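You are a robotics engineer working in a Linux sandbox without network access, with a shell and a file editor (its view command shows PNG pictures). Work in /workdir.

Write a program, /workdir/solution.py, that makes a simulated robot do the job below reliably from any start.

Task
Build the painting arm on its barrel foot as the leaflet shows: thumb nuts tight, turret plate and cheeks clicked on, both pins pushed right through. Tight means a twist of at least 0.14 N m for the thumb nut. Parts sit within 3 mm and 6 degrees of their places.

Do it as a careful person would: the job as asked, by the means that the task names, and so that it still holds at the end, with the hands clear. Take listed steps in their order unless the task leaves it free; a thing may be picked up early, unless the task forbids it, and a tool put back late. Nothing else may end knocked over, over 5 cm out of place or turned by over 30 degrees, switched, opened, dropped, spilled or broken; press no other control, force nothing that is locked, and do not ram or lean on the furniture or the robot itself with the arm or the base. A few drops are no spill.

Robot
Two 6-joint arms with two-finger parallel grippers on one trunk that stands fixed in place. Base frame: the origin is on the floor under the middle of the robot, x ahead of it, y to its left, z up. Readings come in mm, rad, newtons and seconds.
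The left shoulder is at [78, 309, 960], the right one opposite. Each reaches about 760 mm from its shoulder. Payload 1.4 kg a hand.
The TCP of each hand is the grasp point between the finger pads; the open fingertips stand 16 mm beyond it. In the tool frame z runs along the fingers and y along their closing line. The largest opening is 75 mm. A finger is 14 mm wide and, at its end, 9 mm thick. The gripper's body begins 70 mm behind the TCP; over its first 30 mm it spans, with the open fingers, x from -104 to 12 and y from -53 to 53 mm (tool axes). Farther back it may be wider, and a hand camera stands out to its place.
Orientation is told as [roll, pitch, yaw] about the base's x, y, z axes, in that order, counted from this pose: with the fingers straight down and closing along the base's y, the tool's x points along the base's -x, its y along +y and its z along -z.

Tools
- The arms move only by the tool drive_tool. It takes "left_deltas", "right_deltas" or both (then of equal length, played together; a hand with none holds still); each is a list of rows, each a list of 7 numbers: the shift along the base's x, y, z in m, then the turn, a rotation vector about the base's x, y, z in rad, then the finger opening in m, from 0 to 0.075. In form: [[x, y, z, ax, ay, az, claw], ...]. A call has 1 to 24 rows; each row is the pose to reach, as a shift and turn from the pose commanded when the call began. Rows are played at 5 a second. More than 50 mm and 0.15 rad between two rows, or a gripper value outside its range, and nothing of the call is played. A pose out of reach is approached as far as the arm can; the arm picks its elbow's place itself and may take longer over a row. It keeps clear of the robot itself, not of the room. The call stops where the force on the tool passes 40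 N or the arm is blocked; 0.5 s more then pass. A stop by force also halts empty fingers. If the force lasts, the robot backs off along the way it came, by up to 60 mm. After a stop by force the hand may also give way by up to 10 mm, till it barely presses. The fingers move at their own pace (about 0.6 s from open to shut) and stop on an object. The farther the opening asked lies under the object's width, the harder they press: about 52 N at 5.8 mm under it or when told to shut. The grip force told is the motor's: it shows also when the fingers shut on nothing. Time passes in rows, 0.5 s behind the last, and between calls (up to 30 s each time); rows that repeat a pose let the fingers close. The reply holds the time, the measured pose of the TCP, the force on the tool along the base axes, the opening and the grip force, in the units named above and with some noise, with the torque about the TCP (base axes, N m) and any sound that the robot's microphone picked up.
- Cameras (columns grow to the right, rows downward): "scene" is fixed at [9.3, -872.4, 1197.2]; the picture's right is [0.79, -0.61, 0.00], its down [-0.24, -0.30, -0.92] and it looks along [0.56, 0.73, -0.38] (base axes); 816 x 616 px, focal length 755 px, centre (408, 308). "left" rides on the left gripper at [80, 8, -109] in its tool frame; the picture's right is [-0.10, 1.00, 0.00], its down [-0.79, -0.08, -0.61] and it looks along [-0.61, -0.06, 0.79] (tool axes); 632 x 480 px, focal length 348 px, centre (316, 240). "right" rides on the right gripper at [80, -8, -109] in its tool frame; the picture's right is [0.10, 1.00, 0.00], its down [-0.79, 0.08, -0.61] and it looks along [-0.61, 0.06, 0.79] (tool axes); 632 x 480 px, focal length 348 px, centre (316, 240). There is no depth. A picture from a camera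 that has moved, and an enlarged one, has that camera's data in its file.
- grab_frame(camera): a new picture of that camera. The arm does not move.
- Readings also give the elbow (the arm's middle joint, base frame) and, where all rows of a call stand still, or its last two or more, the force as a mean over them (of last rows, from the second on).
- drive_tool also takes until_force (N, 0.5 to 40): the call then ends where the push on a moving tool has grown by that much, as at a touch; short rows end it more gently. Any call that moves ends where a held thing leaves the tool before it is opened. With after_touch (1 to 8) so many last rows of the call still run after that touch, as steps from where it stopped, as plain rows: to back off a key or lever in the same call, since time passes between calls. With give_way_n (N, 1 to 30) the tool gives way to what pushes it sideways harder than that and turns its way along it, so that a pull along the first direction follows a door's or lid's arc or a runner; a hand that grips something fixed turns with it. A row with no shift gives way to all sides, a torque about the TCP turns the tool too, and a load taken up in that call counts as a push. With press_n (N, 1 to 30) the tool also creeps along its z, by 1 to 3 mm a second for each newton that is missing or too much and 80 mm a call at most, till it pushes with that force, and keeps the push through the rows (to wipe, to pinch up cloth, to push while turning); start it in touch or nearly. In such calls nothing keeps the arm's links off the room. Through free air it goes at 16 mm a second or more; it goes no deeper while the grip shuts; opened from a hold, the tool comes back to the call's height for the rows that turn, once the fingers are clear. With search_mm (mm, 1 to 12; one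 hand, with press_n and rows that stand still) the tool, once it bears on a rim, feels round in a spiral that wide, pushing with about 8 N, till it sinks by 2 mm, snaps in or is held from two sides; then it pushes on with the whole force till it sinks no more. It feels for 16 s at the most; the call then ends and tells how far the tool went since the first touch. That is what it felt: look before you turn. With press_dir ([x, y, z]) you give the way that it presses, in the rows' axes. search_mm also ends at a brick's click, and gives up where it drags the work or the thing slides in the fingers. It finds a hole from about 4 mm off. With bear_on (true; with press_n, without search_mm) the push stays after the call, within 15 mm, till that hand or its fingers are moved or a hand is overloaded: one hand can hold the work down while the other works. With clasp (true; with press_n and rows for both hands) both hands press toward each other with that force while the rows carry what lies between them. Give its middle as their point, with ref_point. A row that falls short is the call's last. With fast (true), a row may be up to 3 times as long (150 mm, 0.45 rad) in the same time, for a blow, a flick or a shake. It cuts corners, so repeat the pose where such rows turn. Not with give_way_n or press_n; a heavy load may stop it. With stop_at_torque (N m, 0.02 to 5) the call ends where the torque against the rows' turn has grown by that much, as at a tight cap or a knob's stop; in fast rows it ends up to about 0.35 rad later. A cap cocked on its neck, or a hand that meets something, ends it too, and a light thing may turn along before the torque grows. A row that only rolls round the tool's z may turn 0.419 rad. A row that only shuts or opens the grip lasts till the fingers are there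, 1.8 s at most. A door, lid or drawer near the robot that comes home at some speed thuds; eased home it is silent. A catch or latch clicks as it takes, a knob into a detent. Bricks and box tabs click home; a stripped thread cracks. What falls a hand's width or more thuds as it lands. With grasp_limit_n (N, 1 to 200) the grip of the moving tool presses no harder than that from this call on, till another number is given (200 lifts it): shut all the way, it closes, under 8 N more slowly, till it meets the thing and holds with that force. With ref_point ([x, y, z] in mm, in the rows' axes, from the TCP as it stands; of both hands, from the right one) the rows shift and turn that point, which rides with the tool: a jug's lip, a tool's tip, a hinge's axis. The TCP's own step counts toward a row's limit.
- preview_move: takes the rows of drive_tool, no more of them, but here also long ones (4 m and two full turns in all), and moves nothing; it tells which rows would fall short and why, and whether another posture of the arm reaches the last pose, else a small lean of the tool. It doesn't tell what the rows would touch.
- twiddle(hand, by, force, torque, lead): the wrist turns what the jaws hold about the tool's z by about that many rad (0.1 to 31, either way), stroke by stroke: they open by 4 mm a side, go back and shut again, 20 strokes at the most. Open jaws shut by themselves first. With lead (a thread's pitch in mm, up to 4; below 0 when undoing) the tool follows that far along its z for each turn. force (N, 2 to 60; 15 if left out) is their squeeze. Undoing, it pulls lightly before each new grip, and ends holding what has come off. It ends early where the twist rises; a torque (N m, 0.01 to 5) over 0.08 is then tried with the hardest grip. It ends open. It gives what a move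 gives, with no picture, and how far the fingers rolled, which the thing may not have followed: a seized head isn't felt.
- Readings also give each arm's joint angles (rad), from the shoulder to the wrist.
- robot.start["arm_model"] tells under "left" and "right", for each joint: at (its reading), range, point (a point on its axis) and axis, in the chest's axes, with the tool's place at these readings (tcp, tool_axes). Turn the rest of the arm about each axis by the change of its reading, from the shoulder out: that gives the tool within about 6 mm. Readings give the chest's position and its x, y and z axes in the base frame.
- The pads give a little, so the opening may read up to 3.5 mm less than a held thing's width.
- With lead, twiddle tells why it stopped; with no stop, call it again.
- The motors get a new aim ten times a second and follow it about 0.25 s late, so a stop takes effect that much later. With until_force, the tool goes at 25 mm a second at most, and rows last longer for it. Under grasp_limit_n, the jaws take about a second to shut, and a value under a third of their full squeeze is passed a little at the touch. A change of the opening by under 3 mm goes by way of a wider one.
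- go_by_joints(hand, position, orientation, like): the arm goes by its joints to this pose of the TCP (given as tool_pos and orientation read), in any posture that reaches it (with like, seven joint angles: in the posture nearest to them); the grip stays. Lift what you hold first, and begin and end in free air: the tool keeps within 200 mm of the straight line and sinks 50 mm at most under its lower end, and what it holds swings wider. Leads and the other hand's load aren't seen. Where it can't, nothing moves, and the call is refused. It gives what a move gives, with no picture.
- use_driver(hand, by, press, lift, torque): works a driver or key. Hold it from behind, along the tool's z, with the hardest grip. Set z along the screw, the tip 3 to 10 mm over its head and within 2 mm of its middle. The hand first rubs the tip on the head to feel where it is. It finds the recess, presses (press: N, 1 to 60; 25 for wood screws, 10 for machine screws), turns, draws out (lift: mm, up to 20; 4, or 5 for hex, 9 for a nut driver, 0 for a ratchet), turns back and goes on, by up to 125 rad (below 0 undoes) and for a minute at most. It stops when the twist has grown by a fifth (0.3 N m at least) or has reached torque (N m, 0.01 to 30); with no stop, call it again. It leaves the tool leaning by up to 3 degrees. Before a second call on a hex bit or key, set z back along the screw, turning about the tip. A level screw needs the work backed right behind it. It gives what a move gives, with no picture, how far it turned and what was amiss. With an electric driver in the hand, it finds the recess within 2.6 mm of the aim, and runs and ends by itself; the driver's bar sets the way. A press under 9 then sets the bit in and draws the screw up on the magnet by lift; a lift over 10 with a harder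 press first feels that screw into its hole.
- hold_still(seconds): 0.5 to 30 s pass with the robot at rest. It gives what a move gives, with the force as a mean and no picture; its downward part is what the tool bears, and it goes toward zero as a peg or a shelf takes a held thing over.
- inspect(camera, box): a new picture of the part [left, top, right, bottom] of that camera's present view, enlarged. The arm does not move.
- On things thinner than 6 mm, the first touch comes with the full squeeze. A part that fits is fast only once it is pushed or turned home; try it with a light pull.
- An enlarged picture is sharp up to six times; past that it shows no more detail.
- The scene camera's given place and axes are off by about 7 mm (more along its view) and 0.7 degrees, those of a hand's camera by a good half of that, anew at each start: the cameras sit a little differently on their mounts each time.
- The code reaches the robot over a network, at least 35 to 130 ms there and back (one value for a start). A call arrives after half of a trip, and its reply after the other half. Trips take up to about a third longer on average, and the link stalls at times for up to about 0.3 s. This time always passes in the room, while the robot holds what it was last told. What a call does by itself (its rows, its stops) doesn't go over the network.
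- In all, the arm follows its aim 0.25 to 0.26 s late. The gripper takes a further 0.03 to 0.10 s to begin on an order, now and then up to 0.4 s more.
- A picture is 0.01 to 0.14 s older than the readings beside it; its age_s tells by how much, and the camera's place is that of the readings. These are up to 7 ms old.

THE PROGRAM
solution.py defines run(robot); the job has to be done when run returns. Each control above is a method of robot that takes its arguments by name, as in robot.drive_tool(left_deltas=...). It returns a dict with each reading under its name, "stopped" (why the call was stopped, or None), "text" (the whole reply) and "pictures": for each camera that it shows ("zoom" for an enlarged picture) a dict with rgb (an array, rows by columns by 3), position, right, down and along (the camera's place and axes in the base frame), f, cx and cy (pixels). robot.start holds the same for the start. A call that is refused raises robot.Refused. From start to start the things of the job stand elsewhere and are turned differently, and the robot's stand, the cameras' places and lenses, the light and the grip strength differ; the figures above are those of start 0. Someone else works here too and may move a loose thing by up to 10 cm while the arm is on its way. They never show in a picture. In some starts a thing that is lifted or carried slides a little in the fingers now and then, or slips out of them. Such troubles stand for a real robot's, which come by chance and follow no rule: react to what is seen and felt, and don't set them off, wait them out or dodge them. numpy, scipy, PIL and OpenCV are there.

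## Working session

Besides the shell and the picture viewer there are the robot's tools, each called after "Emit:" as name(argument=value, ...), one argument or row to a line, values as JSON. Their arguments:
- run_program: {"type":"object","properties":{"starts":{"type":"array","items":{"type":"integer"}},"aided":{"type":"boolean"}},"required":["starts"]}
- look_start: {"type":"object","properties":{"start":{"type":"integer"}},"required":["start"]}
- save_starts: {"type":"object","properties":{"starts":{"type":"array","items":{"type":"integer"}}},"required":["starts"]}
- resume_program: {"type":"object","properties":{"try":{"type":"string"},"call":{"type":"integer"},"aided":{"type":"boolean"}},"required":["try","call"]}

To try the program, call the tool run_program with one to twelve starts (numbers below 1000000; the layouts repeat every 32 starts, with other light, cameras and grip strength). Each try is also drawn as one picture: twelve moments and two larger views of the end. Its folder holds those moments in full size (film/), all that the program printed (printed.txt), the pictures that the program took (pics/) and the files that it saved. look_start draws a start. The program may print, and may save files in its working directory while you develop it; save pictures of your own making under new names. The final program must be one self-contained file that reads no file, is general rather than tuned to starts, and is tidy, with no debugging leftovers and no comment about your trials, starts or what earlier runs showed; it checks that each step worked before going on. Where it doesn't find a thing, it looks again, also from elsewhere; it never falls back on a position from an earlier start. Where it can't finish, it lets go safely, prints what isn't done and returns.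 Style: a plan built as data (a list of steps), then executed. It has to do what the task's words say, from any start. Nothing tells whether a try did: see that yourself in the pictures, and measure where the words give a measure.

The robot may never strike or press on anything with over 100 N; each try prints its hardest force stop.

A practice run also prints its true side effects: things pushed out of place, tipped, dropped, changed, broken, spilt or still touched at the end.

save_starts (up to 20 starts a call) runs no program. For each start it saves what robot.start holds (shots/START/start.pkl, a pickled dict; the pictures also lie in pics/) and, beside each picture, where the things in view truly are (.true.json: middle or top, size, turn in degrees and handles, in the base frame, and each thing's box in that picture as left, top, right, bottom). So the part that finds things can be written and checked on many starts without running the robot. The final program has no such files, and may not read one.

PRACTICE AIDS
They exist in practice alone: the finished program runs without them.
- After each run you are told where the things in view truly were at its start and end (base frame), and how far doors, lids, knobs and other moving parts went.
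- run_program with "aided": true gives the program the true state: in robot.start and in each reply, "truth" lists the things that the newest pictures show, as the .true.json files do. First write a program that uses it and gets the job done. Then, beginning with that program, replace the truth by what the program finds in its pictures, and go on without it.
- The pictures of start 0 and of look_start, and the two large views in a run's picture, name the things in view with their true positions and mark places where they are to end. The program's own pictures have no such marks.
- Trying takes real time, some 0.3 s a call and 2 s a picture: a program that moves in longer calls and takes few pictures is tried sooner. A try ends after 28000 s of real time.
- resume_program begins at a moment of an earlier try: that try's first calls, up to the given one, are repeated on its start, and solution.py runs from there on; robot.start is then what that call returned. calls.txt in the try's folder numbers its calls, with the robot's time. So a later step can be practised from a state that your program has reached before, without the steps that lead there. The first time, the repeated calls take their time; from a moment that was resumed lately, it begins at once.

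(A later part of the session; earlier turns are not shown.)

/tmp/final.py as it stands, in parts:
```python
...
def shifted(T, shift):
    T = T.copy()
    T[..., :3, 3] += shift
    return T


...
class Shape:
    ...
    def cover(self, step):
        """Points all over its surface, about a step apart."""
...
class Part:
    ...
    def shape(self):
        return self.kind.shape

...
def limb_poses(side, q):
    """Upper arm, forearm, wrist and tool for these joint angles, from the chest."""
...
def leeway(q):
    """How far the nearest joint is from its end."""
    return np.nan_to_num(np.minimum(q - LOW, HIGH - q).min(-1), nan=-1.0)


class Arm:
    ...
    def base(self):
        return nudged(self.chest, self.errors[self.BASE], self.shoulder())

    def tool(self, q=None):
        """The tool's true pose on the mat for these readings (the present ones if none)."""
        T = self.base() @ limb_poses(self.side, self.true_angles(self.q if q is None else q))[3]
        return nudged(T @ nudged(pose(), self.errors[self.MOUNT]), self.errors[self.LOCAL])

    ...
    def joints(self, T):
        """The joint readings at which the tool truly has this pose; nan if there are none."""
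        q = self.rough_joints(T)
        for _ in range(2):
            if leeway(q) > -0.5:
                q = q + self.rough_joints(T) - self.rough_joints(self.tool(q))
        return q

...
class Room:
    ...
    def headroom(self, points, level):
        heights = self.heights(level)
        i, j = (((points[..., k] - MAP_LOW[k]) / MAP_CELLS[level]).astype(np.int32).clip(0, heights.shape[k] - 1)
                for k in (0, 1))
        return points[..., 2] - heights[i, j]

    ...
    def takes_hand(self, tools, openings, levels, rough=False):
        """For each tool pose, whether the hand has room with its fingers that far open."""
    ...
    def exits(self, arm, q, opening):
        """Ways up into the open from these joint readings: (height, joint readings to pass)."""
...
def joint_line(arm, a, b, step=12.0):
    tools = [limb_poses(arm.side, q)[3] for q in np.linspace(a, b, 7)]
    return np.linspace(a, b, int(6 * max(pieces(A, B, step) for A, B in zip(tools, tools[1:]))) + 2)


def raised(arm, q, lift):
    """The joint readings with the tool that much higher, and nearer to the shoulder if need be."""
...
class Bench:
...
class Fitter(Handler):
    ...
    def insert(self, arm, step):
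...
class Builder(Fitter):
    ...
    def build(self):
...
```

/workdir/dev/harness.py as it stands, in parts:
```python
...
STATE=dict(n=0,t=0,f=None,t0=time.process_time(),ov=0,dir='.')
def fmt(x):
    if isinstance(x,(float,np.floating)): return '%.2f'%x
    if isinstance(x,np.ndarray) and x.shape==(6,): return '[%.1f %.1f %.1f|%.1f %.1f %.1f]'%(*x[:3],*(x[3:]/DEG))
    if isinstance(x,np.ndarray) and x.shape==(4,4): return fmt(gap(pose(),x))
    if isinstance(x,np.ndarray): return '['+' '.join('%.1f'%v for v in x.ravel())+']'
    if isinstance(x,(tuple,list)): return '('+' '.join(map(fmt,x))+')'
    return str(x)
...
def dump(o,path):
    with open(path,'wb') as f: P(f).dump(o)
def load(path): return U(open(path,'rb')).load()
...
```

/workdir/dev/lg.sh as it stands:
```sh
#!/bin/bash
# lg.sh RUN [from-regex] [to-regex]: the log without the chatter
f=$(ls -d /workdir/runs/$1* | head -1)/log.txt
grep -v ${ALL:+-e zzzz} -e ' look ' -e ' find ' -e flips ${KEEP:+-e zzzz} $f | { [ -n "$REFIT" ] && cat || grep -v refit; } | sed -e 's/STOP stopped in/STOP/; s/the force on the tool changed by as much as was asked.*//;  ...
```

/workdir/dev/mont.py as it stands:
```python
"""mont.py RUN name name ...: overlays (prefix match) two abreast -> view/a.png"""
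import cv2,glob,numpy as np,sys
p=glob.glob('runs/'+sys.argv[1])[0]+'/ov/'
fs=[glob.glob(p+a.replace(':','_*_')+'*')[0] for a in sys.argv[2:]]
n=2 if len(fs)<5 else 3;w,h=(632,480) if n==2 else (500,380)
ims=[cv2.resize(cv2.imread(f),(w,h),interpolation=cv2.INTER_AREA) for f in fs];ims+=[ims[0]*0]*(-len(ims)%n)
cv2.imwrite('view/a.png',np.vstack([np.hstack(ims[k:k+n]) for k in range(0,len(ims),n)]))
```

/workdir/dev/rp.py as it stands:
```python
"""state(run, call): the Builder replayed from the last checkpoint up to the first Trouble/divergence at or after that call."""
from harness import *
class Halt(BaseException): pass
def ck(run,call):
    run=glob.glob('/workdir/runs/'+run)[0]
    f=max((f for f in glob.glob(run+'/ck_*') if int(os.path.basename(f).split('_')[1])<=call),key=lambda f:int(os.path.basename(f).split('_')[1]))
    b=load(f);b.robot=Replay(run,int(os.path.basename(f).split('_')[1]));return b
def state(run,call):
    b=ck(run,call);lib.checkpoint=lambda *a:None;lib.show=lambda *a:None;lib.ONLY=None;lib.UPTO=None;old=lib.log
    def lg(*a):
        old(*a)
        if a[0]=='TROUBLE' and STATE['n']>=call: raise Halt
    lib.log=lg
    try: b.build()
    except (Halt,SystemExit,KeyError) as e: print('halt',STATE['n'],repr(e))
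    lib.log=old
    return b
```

```bash
cd /workdir && grep -h "no free way" runs/029*/log.txt | wc -l; for r in runs/029_*; do grep -H "TROUBLE" $r/log.txt | grep -v clearing | sed 's/runs.029_start//; s/.log.txt//' ; done | awk '{$1=$1; print}' | cut -c1-110 | head -70; cat dev/harness.py; sed -n 1,210p src/25_arm.py
```

```text
19
128:1942 TROUBLE brush the move would leave the arm's reach
130:1155 TROUBLE forearm the part slipped out of the fingers
131:481 TROUBLE near spacer the part is not home
131:599 TROUBLE far thumb nut the fingers did not close on the part
131:1047 TROUBLE near thumb nut the nut did not come tight
131:1237 TROUBLE near thumb nut the nut did not come tight
131:1457 TROUBLE near thumb nut the nut did not come tight
133:243 TROUBLE far spacer the fingers did not close on the part
133:1025 TROUBLE far cheek the move would leave the arm's reach
134:80 TROUBLE forearm there is no way to take hold of the part
134:81 TROUBLE forearm there is no way to take hold of the part
134:82 TROUBLE forearm there is no way to take hold of the part
134:82 TROUBLE forearm there is no way to take hold of the part
134:83 TROUBLE forearm there is no way to take hold of the part
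134:84 TROUBLE forearm there is no way to take hold of the part
134:1444 TROUBLE upper link the part would not go in
134:1725 TROUBLE upper link the part would not go in
135:193 TROUBLE wrist block the part lies otherwise than it seemed to
135:1635 TROUBLE forearm there is no free way for the arm
135:2205 TROUBLE wrist servo the part would not go in
135:2459 TROUBLE wrist servo the part would not go in
136:855 TROUBLE turret plate the move would leave the arm's reach
136:1339 TROUBLE shoulder pin the hand has no room with the part held so
136:1521 TROUBLE shoulder pin the part is not home
136:1544 TROUBLE shoulder pin the upper link has left its place
137:163 TROUBLE far spacer the fingers did not close on the part
139:1257 TROUBLE wrist servo there is no free way for the arm
139:1279 TROUBLE wrist servo the part slipped out of the fingers
139:1424 TROUBLE brush the part slipped out of the fingers
139:1514 TROUBLE brush there is no free way for the arm
139:1648 TROUBLE brush there is no free way for the arm
139:1650 TROUBLE brush there is no free way for the arm
139:1652 TROUBLE brush there is no free way for the arm
141:62 TROUBLE wrist block a part has been moved
141:1518 TROUBLE brush the part slipped out of the fingers
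141:1770 TROUBLE brush the part would not go in
143:689 TROUBLE bearing ring the part slipped out of the fingers
"""Dev harness: logging robot, checkpoints, offline replay."""
import os
os.environ.setdefault('OMP_NUM_THREADS','1');os.environ.setdefault('OPENBLAS_NUM_THREADS','1')
import lib,pickle,time,io,json,traceback,glob
from lib import *
cv2.setNumThreads(1)
STATE=dict(n=0,t=0,f=None,t0=time.process_time(),ov=0,dir='.')
def fmt(x):
    if isinstance(x,(float,np.floating)): return '%.2f'%x
    if isinstance(x,np.ndarray) and x.shape==(6,): return '[%.1f %.1f %.1f|%.1f %.1f %.1f]'%(*x[:3],*(x[3:]/DEG))
    if isinstance(x,np.ndarray) and x.shape==(4,4): return fmt(gap(pose(),x))
    if isinstance(x,np.ndarray): return '['+' '.join('%.1f'%v for v in x.ravel())+']'
    if isinstance(x,(tuple,list)): return '('+' '.join(map(fmt,x))+')'
    return str(x)
def log(*a):
    if STATE['f'] is None: STATE['f']=open(STATE['dir']+'/log.txt','w')
    STATE['f'].write('%d '%STATE['n']+' '.join(map(fmt,a))+'\n');STATE['f'].flush()
def show(tag,views,bodies):
    os.makedirs(STATE['dir']+'/ov',exist_ok=True)
    for k,v in enumerate(views):
        cv2.imwrite(STATE['dir']+'/ov/%04d_%s_%d.jpg'%(STATE['n'],tag.replace(' ','_'),k),draw(v,bodies,'%d %s'%(STATE['n'],tag))[...,::-1],[1,90])
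lib.log=log;lib.show=show
NAMED={id(v):k for k,v in vars(lib).items() if isinstance(v,(Kind,Shape))}
NAMED.update({id(v.shape):k+'.shape' for k,v in vars(lib).items() if isinstance(v,Kind)})
NAMED.update({id(v):'PLAN[%d]'%k for k,v in enumerate(PLAN)});NAMED.update({id(v):'FINGERS[%d]'%k for k,v in FINGERS.items()})
NAMED.update({id(v):'LIMBS[%d]'%k for k,v in enumerate(LIMBS)})
def slim(d): return {k:v for k,v in d.items() if k not in('lifted','tint','mat','masks')}
def unslim(v,d): v.__dict__.update(slim(d))
View.__getstate__=lambda s:slim(s.__dict__);View.__setstate__=unslim
class P(pickle.Pickler):
    def persistent_id(s,o): return 'None' if isinstance(o,(Logged,Replay)) else NAMED.get(id(o))
class U(pickle.Unpickler):
    def persistent_load(s,k): return eval(k,vars(lib))
def dump(o,path):
    with open(path,'wb') as f: P(f).dump(o)
def load(path): return U(open(path,'rb')).load()
def strip(r):
    r=dict(r);r['pictures']={k:{a:b for a,b in p.items() if a!='rgb'} for k,p in r.get('pictures',{}).items()};return r
import hashlib
def key(r): return hashlib.md5(repr([r.get('time_s'),r.get('right_tool_pos'),r.get('left_force')]+[(k,p['rgb'][::9,::9].sum()) for k,p in r.get('pictures',{}).items()]).encode()).hexdigest()[:12]
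class Cap(BaseException): pass
class Logged:
    def __init__(s,robot,n=0):
        s.robot=robot;s.start=robot.start;s.Refused=robot.Refused;s.f=open('replies.pkl','wb');STATE['n']=n;s.truth=robot.start.get('truth',[])
        pickle.dump((n,'start',{},strip(s.start)),s.f)
    def __getattr__(s,name):
        def f(**k):
            STATE['n']+=1
            if STATE['n']>MODE.get('cap',2000) or time.time()>MODE.get('until',1e12): raise Cap('call cap')
            try: r=getattr(s.robot,name)(**k)
            except s.Refused as e: log('REFUSED',name,e);raise
            STATE['key']=key(r);pickle.dump((STATE['n'],name,k,strip(r)),s.f);s.f.flush();s.truth=r.get('truth',s.truth)
            if name not in('grab_frame','inspect'):
                extra=[l for l in r['text'].split('\n') if l.strip() and l.split(':')[0] not in r and 'picture' not in l[:12]]
                if extra or r['stopped']: log('  >',name,{a:b for a,b in k.items() if 'deltas' not in a},'STOP %s'%r['stopped'] if r['stopped'] else '',' / '.join(extra)[:420])
            return r
        return f
def replies(run):
    f=open(run+'/replies.pkl','rb');o=[]
    while True:
        try: o.append(pickle.load(f))
        except EOFError: return o
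@functools.cache
def pic_numbers(run):
    nums=sorted({int(os.path.basename(f).split('_')[0]) for f in glob.glob(run+'/pics/*.png')});calls=[x[0] for x in replies(run) if x[1] in('grab_frame','inspect')]
    return {0:0,**dict(zip(calls,nums[len(nums)-len(calls):]))}
def with_rgb(run,n,r):
    r=dict(r);r['pictures']={k:dict(p,rgb=cv2.imread(f'{run}/pics/{pic_numbers(run)[n]:03d}_{k}.png')[...,::-1].copy()) for k,p in r['pictures'].items()};return r
class Replay:
    Refused=KeyError
    def __init__(s,run,n=0):
        s.run=run;s.R={x[0]:x for x in replies(run)};STATE['n']=n;STATE['dir']='/workdir/view'
        if n==0: s.start=with_rgb(run,0,s.R[0][3])
    def __getattr__(s,name):
        def f(**k):
            STATE['n']+=1;n,nm,_,r=s.R[STATE['n']]
            if nm!=name: raise SystemExit(f'replay diverged at {n}: {nm} vs {name}')
            return with_rgb(s.run,n,r)
        return f
def checkpoint(b,tag=''):
    path='ck_%d_%s.pkl'%(STATE['n'],STATE.get('key'));dump(b,path);log('CHECKPOINT',tag,'cpu %.0f'%time.process_time())
lib.checkpoint=checkpoint
def resync(b,arm):
    if MODE.get('resync') and not getattr(arm,'synced',0) and not arm.load:
        W=pose(arm.read[:3,3]-limb_poses(arm.side,arm.q)[3][:3,3])@arm.aim;arm.synced=1
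        b.call('go_by_joints',hand=arm.hand,position=W[:3,3].round(1).tolist(),orientation=Rotation.from_matrix(W[:3,:3]@DOWN).as_euler('xyz').tolist())
lib.resync=resync;MODE={}
def begin(robot):
    """A fresh Builder, or the one of the checkpoint named in dev/mode.json when resumed."""
    mode=json.load(open('/workdir/dev/mode.json'));mode.update(mode.get(os.getcwd().split('start')[-1],{}));MODE.update(mode);lib.ONLY=mode.get('only');log(os.getcwd())
    if robot.start.get('time_s',1)==0: return Builder(Logged(robot)),mode
    f=sorted(glob.glob('/workdir/runs/*/ck_*_%s.pkl'%key(robot.start))) or glob.glob('/workdir/runs/%s*/ck_%d_*.pkl'%(mode['run'],mode['call']))
    b=load(f[-1]);[b.__dict__.setdefault(k,v) for k,v in dict(missing=[],snaps=0,pops=0).items()];b.robot=Logged(robot,int(os.path.basename(f[-1]).split('_')[1]));log('resumed',f[-1]);mode.update(mode.get('call%d'%STATE['n'],{}));b.__dict__.update(mode.get('set',{}));return b,mode
name_of=lib.name_of=lambda k:NAMED[id(k)]
# ---------------------------------------------------------------- the arms

SIDES = {"right": 1, "left": -1}
DOWN = np.diag([-1.0, 1, -1])
LOW = vec(-2.583, -1.536, 0.035, -1.536, 0.035, -2.059)
HIGH = vec(3.019, 2.059, 3.054, 1.536, 3.107, 2.059)
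UPRIGHT, PARKED = vec(0, 0.7, 1.1, 1.3, np.pi / 2, 0), vec(-0.45, -0.15, 1.3, 1.2, np.pi / 2, 0)
WRIST_TO_TCP = vec(44, 0, 166.3)
WIDEST = 75.0
FINGER_SECTIONS = [(16, -5.1, 0, 2.95), (1, -18.3, 0, 5.3), (-14, -32.3, 1, 8.4), (-29, -44.8, 1.75, 15.2),
                   (-42, -62.8, 3.1, 20.1), (-49, -96, 3, 24), (-62, -96, 3, 25)]


def finger(side):
    """One finger with its pad at y = 0."""
    layers = [layer(rect(back, 6.1, side * inner, side * outer), z) for z, back, inner, outer in FINGER_SECTIONS]
    return [np.r_[a, b] for a, b in zip(layers, layers[1:])]


FINGERS = {side: Shape(finger(side)) for side in (1, -1)}
FINGER_STEPS = [(16.3, -7, 8.5), (5.2, -32, 9.7), (-10, -32, 17.5), (-12.7, -53, 17.5), (-33, -81, 23.5), (-47, -96, 26)]
FINGER_BULK = [box(back, 7, 0, outer, z - 24, z) for z, back, outer in FINGER_STEPS]
FINGER_TIP, FINGER_ROOT = Shape(FINGER_BULK[:2], step=2), Shape(FINGER_BULK[2:], step=4)
PALM = Shape([box(-102, 11, -51, 51, -94, -68), turned(-44, 0, [(29, -92), (29, -192)], n=10),
              box(-94, -70, -18, 18, -112, -92)], step=8)
LENS = Shape([prism(circle(85.7, -120.4, 15.3, 4, 82 * DEG), -20, 20, 1), box(0, 80, -14, 14, -127, -115)], step=8)
LIMBS = [Shape([box(-42, 42, -45, 45, -45, 305)], step=15),
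         Shape([np.r_[box(-45, 45, -42, 42, -40, 85), box(200, 282, -42, 42, 22, 96)]], step=15),
         Shape([box(-32, 68, -32, 32, -30, 108)], step=10)]
PLATFORM = Solid(box(-62, 152, -425, 425, -167, -104))
TRUNK = Shape([box(-62, 163, -425, 425, -167, -93), turned(0, 0, [(112, -104), (112, 500)], n=12),
               *mirrored(turned(60, 300, [(62, -104), (62, 50)], n=10), 1)], step=25)


def off_the_trunk(tools):
    """For tool poses from the chest, whether the robot would let the gripper come that near to its platform."""
    points = np.r_[box(-96, 7, -46, 46, -70, -47), box(-32, 7, -30, 30, -10, 5), box(-60, 7, -38, 38, -33, -13)]
    heights = (points @ tools[:, :3, :3].swapaxes(1, 2) + tools[:, None, :3, 3]) @ PLATFORM.normals.T
    return norm((heights + PLATFORM.offsets).clip(0), axis=2).min(1) > 28


def fingers_at(T, opening):
    return [(FINGERS[side], T @ pose((0, side * opening / 2, 0))) for side in (1, -1)]


def limb_poses(side, q):
    """Upper arm, forearm, wrist and tool for these joint angles, from the chest."""
    A = rz(side * q[0])
    upper = pose(vec(60, -300 * side, 0) + 20 * A[:, 0], A @ ry(q[1]))
    fore = pose(put(upper, (0, 0, 264)), A @ ry(q[1] + q[2] - np.pi / 2))
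    W = A @ ry(q[1] + q[2] + q[3] - np.pi)
    wrist = pose(put(fore, (245, 0, 60)) - 74 * W[:, 2], W)
    R = W @ rx(-side * (q[4] - np.pi / 2)) @ rz(-side * q[5]) @ DOWN
    return upper, fore, wrist, pose(wrist[:3, 3] + R @ WRIST_TO_TCP, R)


def joint_axes(side, q):
    """A point on each joint's axis, its direction, and the torque (N m) that the arm's weight puts on it."""
    upper, fore, wrist, tool = limb_poses(side, q)
    points = np.array([(60, -300 * side, 0), upper[:3, 3], fore[:3, 3], put(wrist, (0, 0, 74)), *[wrist[:3, 3]] * 2])
    axes = np.array([side * EZ, *[upper[:3, 1]] * 3, -side * wrist[:3, 0], side * tool[:3, 2]])
    centres = np.r_[(points[1:4] + points[2:5]) / 2, [points[4] + 70 * tool[:3, 2]]]
    borne = vec(1.5, 1.0, 0.5, 0.9) * (vec(1, 2, 3, 5) >= np.arange(6)[:, None])
    levers = (borne[..., None] * (centres - points[:, None])).sum(1)
    return points, axes, 9.81e-3 * (np.cross(levers, -EZ) * axes).sum(1)


def joints_for(side, T):
    """The joint angles for tool poses (..., 4, 4) from the chest; nan where there are none."""
    R = T[..., :3, :3]
    w = T[..., :3, 3] - R @ WRIST_TO_TCP - (60, -300 * side, 0)
    bearing = np.arctan2(w[..., 1], w[..., 0])
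    c, s, U = np.cos(bearing)[..., None], np.sin(bearing)[..., None], R * (-1, 1, -1)
    ahead, left, up = c * U[..., 0, :] + s * U[..., 1, :], c * U[..., 1, :] - s * U[..., 0, :], U[..., 2, :]
    pitch = np.arctan2(ahead[..., 2], up[..., 2])
    front = np.cos(pitch)[..., None] * ahead - np.sin(pitch)[..., None] * up
    r, z = np.hypot(w[..., 0], w[..., 1]) - 20 + 74 * np.sin(pitch), w[..., 2] + 74 * np.cos(pitch)
    forearm_length = np.hypot(245, 60)
    cos = (r * r + z * z - 264 ** 2 - forearm_length ** 2) / (2 * 264 * forearm_length)
    bend = np.where(np.abs(cos) < 0.99, np.arccos(cos.clip(-1, 1)), np.nan)
    shoulder = np.arctan2(r, z) - np.arctan2(forearm_length * np.sin(bend), 264 + forearm_length * cos)
    elbow = bend + np.arctan2(60, 245)
    return np.stack([side * bearing, shoulder, elbow, np.pi + pitch - shoulder - elbow,
                     np.pi / 2 + side * np.arcsin(left[..., 2].clip(-1, 1)),
                     side * np.arctan2(front[..., 1], front[..., 0])], -1)


def leeway(q):
    """How far the nearest joint is from its end."""
    return np.nan_to_num(np.minimum(q - LOW, HIGH - q).min(-1), nan=-1.0)


class Arm:
    """One arm: where its tool truly is for given joint readings, learned from its camera's pictures.

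    The errors are a Kalman filter's state: joint offsets, sag under the arm's weight, the shoulder's place,
    the camera's mount, a local rest that changes slowly with the posture, and the encoders' rounding.
    """
    OFFSET, SAG, BASE, MOUNT, LOCAL, ROUNDING = (slice(k, k + 6) for k in range(0, 36, 6))
    LOCAL_SPREAD, ROUNDING_SPREAD = spread(0.7, 0.12), np.eye(6) * 0.0007 ** 2

    def __init__(self, hand, chest, mount):
        self.hand, self.side, self.chest, self.mount = hand, SIDES[hand], chest, mount
        self.errors = np.zeros(36)
        self.errors[self.SAG] = (0, 0.0008, 0.002, 0.009, 0.025, 0)
        self.cov = block_diag(np.diag((vec(0.6, 0.8, 1.0, 2, 2, 2) * DEG) ** 2),
                              np.diag(vec(0, 0.0006, 0.003, 0.005, 0.01, 0) ** 2), spread((9, 12, 4), 0.5),
                              spread(1.5, 0.4), self.LOCAL_SPREAD, self.ROUNDING_SPREAD)
        self.q = self.aim = None
        self.aim_checks = 0
        self.opening = self.width = WIDEST
        self.load = None

    def take(self, reply):
        """Takes in the readings of a reply."""
        q = np.delete(reply[self.hand + "_joint angles"], 2)
        self.read = pose(reply[self.hand + "_tool_pos"],
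                         Rotation.from_euler("xyz", reply[self.hand + "_orientation"]).as_matrix() @ DOWN)
        self.width = reply[self.hand + "_width"]
        self.force = vec(*reply.get(self.hand + "_mean force", reply[self.hand + "_force"]))
        self.torque = vec(*reply[self.hand + "_wrist_torque"])
        if self.q is not None and (q != self.q).any():
            kept = np.ones(36)
            kept[self.LOCAL], kept[self.ROUNDING] = np.exp(-norm(q - self.q) / 0.5), 0
            self.errors *= kept
            self.cov *= np.outer(kept, kept)
            self.cov[self.LOCAL, self.LOCAL] += (1 - kept[self.LOCAL][0] ** 2) * self.LOCAL_SPREAD
            self.cov[self.ROUNDING, self.ROUNDING] += self.ROUNDING_SPREAD
        self.q = q

    def imagined(self, q, width, load):
        """The same arm at other joint readings, with another load."""
        arm = copy.copy(self)
        arm.q, arm.width, arm.load = q, width, load
        return arm

    def shoulder(self):
        return put(self.chest, (60, -300 * self.side, 0))

    def forget_aim(self):
        """Takes the commanded pose (from the chest) to be the one that is read."""
        self.aim, self.aim_checks = limb_poses(self.side, self.q)[3], 1

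    def check_aim(self):
        """In free air the readings scatter about the commanded pose."""
        self.aim_checks = min(self.aim_checks + 1, 3)
        self.aim = nudged(self.aim, gap(self.aim, limb_poses(self.side, self.q)[3]) / self.aim_checks)

    def aimed(self):
        """The true pose that the tool is commanded to."""
        return self.tool(joints_for(self.side, self.aim))

    def true_angles(self, q):
        e = self.errors
        return q + e[self.OFFSET] + e[self.ROUNDING] * (q is self.q) + e[self.SAG] * joint_axes(self.side, q)[2]

    def base(self):
        return nudged(self.chest, self.errors[self.BASE], self.shoulder())

    def tool(self, q=None):
        """The tool's true pose on the mat for these readings (the present ones if none)."""
        T = self.base() @ limb_poses(self.side, self.true_angles(self.q if q is None else q))[3]
        return nudged(T @ nudged(pose(), self.errors[self.MOUNT]), self.errors[self.LOCAL])

    def slopes(self, pivot):
        """How the tool's pose, about the pivot, changes with the errors."""
        def rigid(R, about):
            return np.block([[R, np.cross(R.T, pivot - about).T], [np.zeros((3, 3)), R]])

        points, axes, torques = joint_axes(self.side, self.true_angles(self.q))
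        base, T = self.base(), self.tool()
        points, axes = put(base, points), axes @ base[:3, :3].T
        J = np.r_[np.cross(axes, pivot - points).T, axes.T]
        return np.c_[J, J * torques, rigid(np.eye(3), points[0]), rigid(T[:3, :3], T[:3, 3]),
                     rigid(np.eye(3), T[:3, 3]), J]

    def camera(self):
        """The camera's pose and its covariance."""
        T = self.tool() @ self.mount
        H = self.slopes(T[:3, 3])
        return T, H @ self.cov @ H.T

    def learn(self, seen, cov):
        """Takes in a measured pose of the camera."""
        before, H = self.errors.copy(), self.slopes(seen[:3, 3])
        gain = self.cov @ H.T @ np.linalg.inv(H @ self.cov @ H.T + cov)
        for _ in range(3):
            self.errors = before + gain @ (gap(self.tool() @ self.mount, seen) + H @ (self.errors - before))
        self.cov = self.cov - gain @ H @ self.cov
        self.cov = (self.cov + self.cov.T) / 2

    def rough_joints(self, T):
        """Joint readings for many true tool poses, good enough to plan with."""
        return joints_for(self.side, inv(self.base()) @ T) - (self.true_angles(UPRIGHT) - UPRIGHT)

    def joints(self, T):
        """The joint readings at which the tool truly has this pose; nan if there are none."""
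        q = self.rough_joints(T)
        for _ in range(2):
            if leeway(q) > -0.5:
                q = q + self.rough_joints(T) - self.rough_joints(self.tool(q))
        return q

    def bodies(self, q=None):
        """The arm as (shape, pose) bodies: two fingers, palm, lens, then the limbs from the wrist back."""
        q = self.q if q is None else q
        T, base = self.tool(q), self.base()
        limbs = [(shape, base @ P) for shape, P in zip(LIMBS, limb_poses(self.side, self.true_angles(q)))]
        return [*fingers_at(T, self.width), (PALM, T), (LENS, T), *limbs[::-1]]
```

```bash
cd /workdir && cat > dev/t_way.py <<'E'
"""t_way.py RUN call: why is there no free way?"""
import sys;sys.path.insert(0,'/workdir/dev')
from rp import *
run,call=sys.argv[1],int(sys.argv[2])
b=ck(run,call);lib.checkpoint=lambda *a:None;lib.show=lambda *a:None;lib.ONLY=None;lib.UPTO=None
old=lib.Bench.travel
def why(room,arm,path,levels,opening):
    limbs=np.array([limb_poses(arm.side,q) for q in path]);tools=np.array([arm.tool(q) for q in path])
    o=['hand',''.join('.X'[int(not v)] for v in room.takes_hand(tools,opening,levels))]
    for k in(1,2): o+=['limb%d'%k,fmt(np.array([room.headroom(put(arm.base()@L[k],LIMBS[k].cover(15)),3).min() for L in limbs[:3]]))]
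    if arm.load: o+=['load',fmt(np.array([room.headroom(put(T@arm.load.in_hand,arm.load.shape.cover(4)),levels[0]).min() for T in tools[:4]]))]
    T=tools[0]
    for nm,sh,st,lv,side in(('tip',FINGER_TIP,3.5,0,1),('tip',FINGER_TIP,3.5,0,-1),('palm',PALM,11,2,0),('lens',LENS,11,2,0),('root',FINGER_ROOT,6,1,1),('root',FINGER_ROOT,6,1,-1)):
        P=put(shifted(T,side*opening/2*T[:3,1]),sh.cover(st)*(1,side or 1,1));h=room.headroom(P,levels[lv])
        if h.min()<0:o+=[nm,'%.1f'%h.min(),fmt(P[h.argmin()])]
    return ' '.join(o)
def travel(s,arm,goal,opening=None):
    try: return old(s,arm,goal,opening)
    except Trouble as e:
        if 'no free' not in str(e) or STATE['n']<call: raise
        room=s.room(arm.load);q=arm.joints(goal);op=arm.width if arm.load or opening is None else opening
        print(STATE['n'],arm.hand,'from',fmt(arm.tool()),'to',fmt(goal),'leeway',leeway(q),leeway(arm.q),'load',bool(arm.load))
        print('exits',[e[0] for e in room.exits(arm,arm.q,arm.width)],[e[0] for e in room.exits(arm,q,op)])
        for nm,qq,o in(('start',arm.q,arm.width),('goal',q,op)):
            print(nm,why(room,arm,[qq],TIGHT,o))
            for lift in(30,100):
                up=raised(arm,qq,lift)
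                print('  ',lift,up is not None and why(room,arm,joint_line(arm,qq,up)[1:],TIGHT,o))
        dump(s,'/workdir/view/way_%s_%d.pkl'%(run[-3:],call))
        raise SystemExit
lib.Bench.travel=travel
b.build()
E
for a in "029_start139 1257" "029_start139 1514" "029_start139 1648" "029_start135 1635" "029_start136 1344"; do python dev/t_way.py $a 2>&1 | tail -12; echo; done
```

```text
1257 right from [-3.1 -260.0 52.8|110.0 -109.8 29.4] to [-4.6 -271.1 92.1|121.9 121.6 -11.5] leeway 0.6778073932622111 0.6450000000000002 load False
exits [0] [0, 30, 60, 100, 150]
start hand . limb1 [-10.2] limb2 [-64.2]
   30 hand ... limb1 [-0.6 9.2 19.0] limb2 [-54.2 -44.2 -34.1]
   100 hand ......... limb1 [0.2 10.8 21.4] limb2 [-53.4 -42.5 -31.5]
goal hand . limb1 [173.2] limb2 [190.6]
   30 hand ... limb1 [172.6 163.5 163.2] limb2 [200.6 210.6 220.7]
   100 hand ......... limb1 [172.0 162.3 161.5] limb2 [201.4 212.2 223.2]

1514 right from [-101.0 -157.8 37.6|-36.8 170.2 1.1] to [-130.2 214.6 34.0|-87.1 152.8 5.2] leeway 0.5335877601196812 0.754 load True
exits [0] [0, 30, 60, 100, 150, 220]
start hand . limb1 [154.6] limb2 [-22.1] load [17.7]
   30 hand ... limb1 [143.2 144.3 133.2] limb2 [-12.2 -2.2 7.8] load [27.7 37.7 47.7]
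   100 hand .XXXXXX.. limb1 [142.9 143.8 144.7] limb2 [-11.6 -2.2 8.7] load [28.3 38.9 49.7 60.7]
goal hand . limb1 [143.8] limb2 [159.8] load [14.0]
   30 hand ... limb1 [151.8 156.3 160.8] limb2 [169.8 179.8 189.8] load [24.0 34.0 44.0]
   100 hand ......... limb1 [151.1 154.8 158.7] limb2 [170.8 181.8 192.9] load [24.9 35.9 47.0 58.1]

1648 left from [-44.4 -70.9 210.2|14.9 99.1 -8.7] to [-68.0 543.7 426.5|-29.4 131.7 15.1] leeway 0.3359991012522141 0.6230000000000002 load False
exits [0] [0, 30, 40]
start hand . limb1 [-409.5] limb2 [136.3]
   30 hand ... limb1 [-403.3 -397.0 -390.6] limb2 [146.2 156.3 166.3]
   100 hand ......... limb1 [-403.1 -396.5 -389.8] limb2 [147.0 160.9 171.9]
goal hand . limb1 [142.2] limb2 [486.6]
   30 hand ... limb1 [142.3 142.2 141.9] limb2 [497.2 507.2 516.5]
   100 False

1635 right from [151.8 -157.3 28.8|-71.2 122.1 27.9] to [-125.0 210.0 36.2|-72.5 121.2 29.5] leeway 1.1959021504909222 0.29800000000000004 load True
exits [0] [0, 30, 60, 100, 150, 220]
start hand . limb1 [160.6] limb2 [123.8] load [-41.1]
   30 hand ... limb1 [160.1 159.8 159.6] limb2 [133.4 143.0 152.5] load [-30.3 -18.4 -4.0]
   100 hand ......... limb1 [171.3 181.9 192.4] limb2 [135.2 146.5 157.8] load [-26.0 -9.6 9.1 27.7]
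goal hand . limb1 [165.1] limb2 [137.5] load [14.0]
   30 hand ... limb1 [170.5 175.8 181.1] limb2 [147.5 157.5 167.5] load [24.0 34.0 44.0]
   100 hand ......... limb1 [170.4 175.8 181.1] limb2 [148.4 159.3 170.3] load [24.8 35.8 46.8 57.9]

replay diverged at 1181: grab_frame vs drive_tool
```

```bash
cd /workdir && cat src/35_locate.py; sed -n '/^def judged/,/^def edge_maps/p' src/45_find.py | head -120
```

```text
# ---------------------------------------------------------------- where a camera is, from the mat's grid

def grid_lines():
    xs, ys = np.arange(-170.0, 111, CELL), np.arange(-350.0, 311, CELL)
    lengthwise = [(x, y + CELL / 2, 0) for x in xs for y in ys[:-1]]
    crosswise = [(x + CELL / 2, y, 0) for x in xs[:-1] for y in ys]
    return np.array(lengthwise + crosswise), np.array([EY] * len(lengthwise) + [EX] * len(crosswise))


CELL = 20.0
GRID = grid_lines()


def grid_probes(view, T, pivot, cov):
    points, tangents = put(T, GRID[0]), GRID[1] @ T[:3, :3].T
    ok = view.shows(points, 8) & (view.depth(points) < 1.7 * view.f)
    points, tangents = points[ok], tangents[ok]
    if len(points):
        strip = points[:, None] + np.linspace(-8, 8, 7)[:, None] * tangents[:, None]
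        ok = sample(view.mat, view.pixel(strip)).min(1) > 0.9
        if ok.sum() > 3:
            return [Probes(view, points[ok], tangents[ok], np.ones(ok.sum()), pivot, cov, ridge=True)]
    return []


def square_to_grid(view):
    """Turns the view's pose till the grid's lines run along the axes. Tells whether it found enough."""
    grey = view.lifted.mean(2)
    ridges = (cv2.GaussianBlur(grey, (0, 0), 1.0) - cv2.GaussianBlur(grey, (0, 0), 2.2)).clip(0) * view.mat
    lines = cv2.createLineSegmentDetector(0, 1.0, 0.6).detect((ridges * 200).clip(0, 255).astype(np.uint8))[0]
    lines = np.zeros((0, 4)) if lines is None else lines[:, 0] + 0.5
    length = norm(lines[:, :2] - lines[:, 2:], axis=1)
    lines, length = lines[length > 12], length[length > 12]
    if len(lines) < 12:
        return False
    for blur in (0.12, 0.08, 0.05, 0.03, 0.02, 0.01, 0.01):
        normal = unit(np.cross(view.ray(lines[:, :2]), view.ray(lines[:, 2:])))
        axis = np.eye(3)[np.abs(normal[:, :2]).argmin(1)]
        miss, J = (normal * axis).sum(1), np.cross(normal, axis)
        Jw = J * (length / (1 + (miss / blur) ** 2) ** 2)[:, None]
        view.T = nudged(view.T, np.r_[0, 0, 0, np.linalg.solve(Jw.T @ J + np.eye(3), -Jw.T @ miss)])
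    return True


def step_to_grid(view):
    """Shifts a squared view's pose, by under half a cell, till the grid's pitch and lines agree."""
    grey = view.lifted.mean(2)
    rows, columns = np.nonzero(view.mat)
    ridges = (grey - cv2.GaussianBlur(grey, (0, 0), 2.5)).clip(-3, 3)[rows, columns]
    floor = view.on_level(np.c_[columns, rows] + 0.5) - view.eye
    near = norm(floor, axis=1) < 490
    sums = [np.bincount(np.rint(floor[near, k] * 4 + 2000).astype(int), ridges[near], 4001) for k in (0, 1)]
    trials = []
    for scale in np.arange(0.86, 1.14, 0.002):
        bins = (np.arange(-2000, 2001) / 4 * scale % CELL * 2).astype(int) % 40
        folds = [ndimage.gaussian_filter1d(np.bincount(bins, s, 40), 1.0, mode="wrap") for s in sums]
        trials.append((sum(f.max() for f in folds), scale, [(f.argmax() + 0.5) / 2 for f in folds]))
    _, scale, phases = max(trials)
    shift = (-vec(*phases) - view.eye[:2]) % CELL - CELL / 2
    view.T = shifted(view.T, np.r_[shift, view.eye[2] * (scale - 1)])


def outline_of(view, marks, bodies, most):
    """The edges that the view shows of the marks, which are some of the bodies."""
    lines = [view.outline(s, T, view.obstacles([b for b in bodies if b[0] is not s], put(T, s.centre), s.radius), most)
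             for s, T in marks]
    return [np.concatenate(column) for column in zip(*lines)]


def fit_camera(views, cov, bodies, marks, rounds=3, pivot=None):
    """Moves the views of one camera to where the grid and the marks (fixed bodies) show them to be."""
    def make_probes(T, about, doubt):
        probes = [p for view in views for p in grid_probes(view, T, about, doubt)]
        for view, (points, tangents, weights) in outlines:
            ok = view.shows(put(T, points), 5)
            if ok.sum() > 3:
                probes.append(Probes(view, put(T, points[ok]), tangents[ok] @ T[:3, :3].T, weights[ok] / 2, about, doubt))
        return probes

    outlines = [(view, outline_of(view, marks, bodies, 200)) for view in views]
    fit = fit_pose(make_probes, pose(), cov, views[0].eye if pivot is None else pivot, rounds)
    for view in views:
        view.T = inv(fit.T) @ view.T
    return fit


def cell_scores(view, bodies, reach):
    """How well the fixed edges agree with the view's pose shifted by whole cells: [(score, shift)], best first."""
    scores, (points, tangents, weights) = [], outline_of(view, bodies, bodies, 300)
    for i, j in itertools.product(range(-reach, reach + 1), repeat=2):
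        shift = vec(i, j, 0) * CELL
        ok = view.shows(points - shift)
        score = 0.0
        if ok.sum() > 3:
            probes = Probes(view, points[ok] - shift, tangents[ok], weights[ok], view.eye, np.zeros((6, 6)))
            score = probes.scores(np.zeros((1, 6)), 1.0)[0]
        scores.append((score, shift))
    return sorted(scores, key=lambda s: -s[0])


def find_mat(picture):
    """The fixed camera's pose in the mat's frame; None if the mat isn't seen."""
    view = View(picture, picture_pose(picture))
    blueness, light = view.tint[..., 1] - view.tint[..., 0], view.tint[..., 2] > 4.1
    blueness = (blueness - np.median(blueness[light])).clip(-0.1, 0.25) * light
    rim = np.vstack([np.linspace(a, b, 30) for a, b in itertools.pairwise(np.resize(rect(-1, 1, -1, 1), (5, 2)))])
    inner, outer = (layer((-30, -20) + rim * (vec(150, 340) + reach), 0) for reach in (-14, 20))
    origins = layer(list(itertools.product(range(300, 720, 5), range(-260, 260, 5))), MAT_HEIGHT)
    contrast = np.subtract(*(sample(blueness, view.pixel(origins[:, None] + ring)).mean(1) for ring in (inner, outer)))
    origin, fixed, trials = origins[contrast.argmax()], [(MAT, pose()), (BARREL.shape, pose())], []
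    for shift in [(0, 0, 0), (14, 0, 0), (-14, 0, 0), (0, 14, 0), (0, -14, 0)]:
        trial = View(picture, shifted(view.T, -origin - shift))
        fit = fit_camera([trial], spread(8, 0.8), fixed, fixed, rounds=5)
        trials.append((fit.score, trial.T))
    score, T = max(trials, key=lambda trial: trial[0])
    return T if score > 0.25 else None


def true_mount(views, mount):
    """A hand camera's pose on its tool, from pictures of the open fingers (views in the tool's frame)."""
    def make_probes(T, about, doubt):
        probes, fingers = [], fingers_at(T, WIDEST)
        for view, k in itertools.product(views, (0, 1)):
            lines = view.outline(*fingers[k], placed([fingers[1 - k]]))
            sure = (lines[2] == 1) & (put(inv(T), lines[0])[:, 2] > -38)
            probes.append(Probes(view, *(column[sure] for column in lines), about, doubt))
        return probes

    return inv(fit_pose(make_probes, pose(), spread(5, 0.4), 10 * EZ, 4).T) @ mount


def judged(kind, T, tipped, doubt, sights, ground, most):
    """A fit whose score takes in the colours, and whether the part would lie so."""
    fit = fit_shape(kind.shape, T, lying_doubt(doubt, 3 * doubt, tipped), sights, most=most)
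    sunk = np.abs(ground.headroom(put(fit.T, kind.shape.cover(5)), 0).min() + MARGINS[0]) if tipped else 0
    fit.evidence = fit.support * (1 - 0.2 / max(fit.score, 0.01))
    fit.score *= (0.6 + 0.4 * colour_match(kind, fit.T, sights)) * fit.support / (fit.support + 20)
    fit.tipped, fit.score = tipped, fit.score - 0.01 * min(sunk, 8)
    return fit


def right_way_round(kind, fit, sights, ground):
    """Of the half turns that give the part much the same outline, the one that the most edges bear out."""
    fits = [judged(kind, fit.T @ flip, fit.tipped, 1.2, sights, ground, 2000) for flip in kind.flips]
    log("flips", [(f.score, f.evidence) for f in fits])  # DEV
    return max(fits, key=lambda f: f.evidence)
```

```bash
cd /workdir && grep -n -E "BLOCK|flips|wrist block" runs/029_start135/log.txt | cut -c1-200 | head -24; W=170 dev/lg.sh 029_start135 'CHECKPOINT wrist block' 'CHECKPOINT wrist servo' | grep -v -e creep -e 'ran up' | head -30
```

```text
14:58 flips ((0.49 786.71) (0.09 -83.80) (0.14 -53.93) (0.10 -43.55))
17:58 flips ((0.60 533.32) (0.54 427.37) (0.58 479.59) (0.48 411.00))
18:58 find BLOCK [97.5 -90.6 12.1] 0 0.60 780.12 [102.2 -92.0 -0.1|-0.4 -0.1 88.5]
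19:58 FOUND BLOCK [102.2 -92.0 -0.1|-0.4 -0.1 88.5]
20:58 flips ((0.40 449.87) (0.18 22.09) (0.17 16.18) (0.34 297.72))
23:58 flips ((0.48 384.25) (0.46 295.78))
26:58 flips ((0.39 311.80) (0.14 -33.91) (0.14 -37.81) (0.29 162.61))
29:58 flips ((0.50 144.33) (0.34 110.38))
32:58 flips ((0.50 145.45) (0.30 88.31))
35:58 flips ((0.65 164.23))
38:58 flips ((0.58 164.56))
52:66 flips ((0.57 825.56) (0.06 -191.14) (0.14 -58.65) (0.10 -62.65))
59:84 flips ((0.50 949.43) (0.06 -215.58) (0.15 -33.55) (0.10 -73.65))
73:118 flips ((0.48 784.12) (0.07 -138.84) (0.28 269.86) (0.08 -109.94))
87:152 flips ((0.51 789.24) (0.07 -144.30) (0.29 273.25) (0.09 -77.71))
101:186 flips ((0.50 774.39) (0.07 -126.75) (0.29 269.38) (0.08 -127.32))
104:186 ready wrist block inf 6.02
107:193 refit BLOCK ((0.10 [-0.7 -1.0 -1.4|1.1 0.9 -0.7]) (0.25 [-5.2 -7.9 0.3|0.5 0.5 1.9])) 165.52 (0.11 0.26)
108:193 flips ((0.18 45.83) (0.22 75.85) (0.20 58.49) (0.20 65.00))
109:193 TROUBLE wrist block the part lies otherwise than it seemed to
110:195 ready wrist block 12.13 12.13
116:203 flips ((0.56 324.00) (0.49 209.58))
163:263 flips ((0.35 246.94) (0.16 12.10) (0.16 7.44) (0.26 112.75))
458:680 flips ((0.36 91.48) (0.16 -4.33))
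1859 CHECKPOINT wrist block cpu 303
1859 plan put down right 12.36 32 32 [-15.5 -203.5 21.8|127.3 127.3 0.0] [91.3 -100.0 25.4|-0.4 160.1 0.4]
1870 at grasp [-0.8 -0.0 -3.9|-0.3 0.3 0.1] [-1.9 -0.4 -0.1]
1871 at grasp [0.3 -0.5 -0.0|-0.1 0.1 0.0] [-5.1 -1.8 0.5]
1872 closed 32 31.30 [-2.1 -0.4 -1.5|-0.3 0.5 0.1] [-1.9 -0.9 1.2]
1877 lifted 31.30 [1.9 0.1 0.7|-0.0 -1.7 -1.3]
1887 put down [-0.6 0.2 -0.7|-0.3 0.1 -0.0] [-0.2 -0.3 2.4]
1894 plan put down right 7.31 32 32 [-134.0 -262.4 28.9|-87.8 23.5 -23.5] [-24.2 -204.0 19.6|0.3 129.9 -0.3]
1904 at grasp [0.4 -0.1 0.1|-0.1 -0.0 -0.1] [-1.2 -0.2 1.0]
1905 closed 32 31.60 [-0.1 0.1 -0.4|0.2 0.2 0.0] [-1.0 -0.2 1.6]
1910 lifted 31.60 [0.4 -1.4 0.9|-1.4 -0.9 -0.6]
1921 put down [-0.8 0.9 0.7|0.2 -0.3 0.2] [0.1 0.7 0.5]
1928 plan fit right 1.78 32 32 None [-125.3 -252.5 35.6|80.5 -140.9 14.8]
1940 at grasp [-0.0 -0.4 0.2|0.1 -0.2 0.1] [-0.6 0.8 -0.1]
1941 closed 32 31.90 [0.0 -0.3 0.6|0.1 -0.2 0.0] [-1.1 0.2 1.8]
1946 lifted 31.90 [2.4 -0.0 0.3|0.0 0.1 0.1]
1954 MISS [0.3 0.9 -27.9|0.8 0.3 -0.2] [3.5 -0.4 -0.1]
1963 MISS [-0.3 -0.4 -23.6|0.1 -0.1 -0.2] [1.2 -0.2 0.6]
1972 pushed [-0.5 -3.6 -10.8|-1.6 0.8 -0.6] [1.3 -1.5 4.2]
1977 MISS [-0.2 -13.8 -19.1|4.4 0.2 1.0] [1.1 -0.9 4.4]
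1979 felt 0 [0.6 -2.5 -19.8|-1.0 0.2 -0.1] [-2.1 1.2 -0.4]
1985 pushed [-0.2 -2.5 -2.8|-1.0 0.3 -0.1] [-1.7 0.9 1.2]
1990 MISS [0.2 -2.3 -2.6|-2.3 0.5 -1.4] [-1.3 0.8 1.2]
1991 wiggled [0.0 -2.0 -3.0|-1.1 0.4 -0.2] [-1.2 0.6 0.3]
1991 pushed [-0.0 -2.3 -0.7|-1.1 0.4 -0.2] [-1.2 0.6 0.3]
1996 MISS [-0.2 2.2 0.0|-0.1 0.0 0.3] [-0.7 0.8 0.2]
2003 LET GO [-0.2 2.4 -0.0|0.1 -0.7 0.3] False
2003 PLACED wrist block [-0.2 2.4 -0.0|0.1 -0.7 0.3]
2003 CHECKPOINT wrist servo cpu 323
```

```bash
cd /workdir && grep -E "^(18[5-9].|19..|200.) " runs/029_start135/log.txt | grep -E "flips|BLOCK" | cut -c1-150 | head -30; python dev/mont.py 029_start135 0193:0 1868:0 1892:0 1938:0 1954:0 2003:0 2>&1 || ls runs/029_start135/ov | grep -E '^(18[5-9]|19|200)' | grep _0
```

```text
1868 refit BLOCK ((0.30 [-1.0 -0.1 0.4|-3.1 0.4 0.3]) (0.38 [-5.1 -0.2 0.2|-0.1 -0.4 0.1])) 200.58 (0.26 0.41)
1868 flips ((0.29 97.00) (0.26 90.18) (0.26 82.02) (0.28 89.11))
1876 refit BLOCK ((0.32 [0.4 0.1 0.6|-0.4 -2.3 1.2])) 138.06 (0.19 0.38)
1885 refit BLOCK ((0.27 [0.3 0.1 -0.4|0.6 0.6 0.4]) (0.28 [0.6 0.1 -0.9|0.5 2.1 0.3]) (0.27 [-1.5 -0.1 1.7|-0.1 -4.8 -0.2])) 181.28 (0.08 0.22)
1885 refit BLOCK ((0.28 [0.6 0.1 -0.9|0.5 2.1 0.3]) (0.20 [-3.2 0.9 0.6|-3.5 -92.3 -0.4]) (0.22 [0.2 1.1 -1.7|-1.0 -90.0 -0.2]) (0.22 [-3.7 0.8 -3.1|0
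1894 refit BLOCK ((0.38 [-3.4 -0.5 0.3|-0.1 -0.1 -0.3]) (0.31 [1.1 -0.6 0.3|-0.2 -0.2 -0.3])) 296.57 (0.05 0.14)
1902 refit BLOCK ((0.30 [-0.0 0.1 0.0|-0.1 -0.0 0.0]) (0.30 [-0.0 0.1 0.0|-0.1 -0.0 0.0])) 229.91 (0.14 0.14)
1909 refit BLOCK ((0.48 [0.1 -1.3 -0.4|0.4 -1.0 1.4])) 59.30 (0.45 0.90)
1919 refit BLOCK ((0.22 [0.3 0.3 -0.7|0.4 -0.6 -0.0]) (0.30 [0.7 2.5 1.2|-1.9 3.1 0.3]) (0.24 [0.4 1.7 -1.1|3.3 -0.8 -0.1])) 156.94 (0.11 0.24)
1928 refit BLOCK ((0.52 [1.5 -2.5 0.1|-0.2 -0.4 -0.4]) (0.52 [1.5 -2.6 0.1|-0.3 -0.5 -0.4])) 306.69 (0.05 0.13)
1938 refit BLOCK ((0.55 [-0.0 0.3 -0.1|0.5 0.1 0.1]) (0.55 [-0.0 0.3 -0.1|0.5 0.1 0.1])) 234.83 (0.10 0.20)
1945 refit BLOCK ((0.63 [-0.3 -0.5 0.4|-0.2 0.0 -0.1])) 188.87 (0.25 0.56)
1954 refit BLOCK ((0.50 [0.1 -0.4 -0.4|-0.1 -0.2 0.0]) (0.51 [0.1 -0.5 -0.4|-0.1 -0.1 -0.0]) (0.51 [0.1 -0.5 -0.4|-0.1 -0.1 -0.0])) 268.74 (0.13 0.10)
1963 refit BLOCK ((0.60 [-0.1 0.6 0.4|0.0 0.0 0.2]) (0.60 [-0.1 0.7 0.4|-0.0 0.0 0.2]) (0.60 [-0.1 0.7 0.4|-0.0 0.0 0.2])) 307.71 (0.12 0.10)
1977 refit BLOCK ((0.43 [0.0 -0.3 -0.1|0.2 0.2 -0.1]) (0.42 [0.0 -0.1 0.5|1.7 0.4 -0.2]) (0.42 [0.0 -0.1 0.5|1.7 0.4 -0.2])) 204.83 (0.13 0.13)
1990 refit BLOCK ((0.40 [-0.1 0.1 0.1|-0.1 -0.1 0.2]) (0.46 [-0.0 1.7 1.1|0.4 0.2 0.1]) (0.46 [-0.1 1.7 1.1|0.4 0.2 0.1])) 185.65 (0.17 0.14)
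1996 refit BLOCK ((0.56 [0.0 -1.4 -1.0|-0.5 -0.4 -0.2]) (0.56 [0.1 -1.5 -1.0|-0.5 -0.4 -0.2]) (0.56 [0.1 -1.6 -1.0|-0.5 -0.4 -0.2])) 276.77 (0.11 0.10
2003 refit BLOCK ((0.16 [-0.5 0.2 0.8|0.8 1.1 -0.9]) (0.60 [-0.4 5.3 4.2|-3.4 0.7 -0.1]) (0.17 [-1.0 4.4 1.6|1.0 1.3 1.1]) (0.60 [-0.5 5.4 4.2|-3.4 0.
Traceback (most recent call last):
  File "/workdir/dev/mont.py", line 4, in <module>
    fs=[glob.glob(p+a.replace(':','_*_')+'*')[0] for a in sys.argv[2:]]
        ~~~~~~~~~~~~~~~~~~~~~~~~~~~~~~~~~~~~~^^^
IndexError: list index out of range
1859_examine_0.jpg
1868_examine_0.jpg
1876_closed_0.jpg
1894_examine_0.jpg
1902_examine_0.jpg
1909_closed_0.jpg
1928_examine_0.jpg
1938_examine_0.jpg
1945_closed_0.jpg
1954_sight_0.jpg
1963_sight_0.jpg
1977_sight_0.jpg
1990_sight_0.jpg
1996_sight_0.jpg
2003_examine_0.jpg
```

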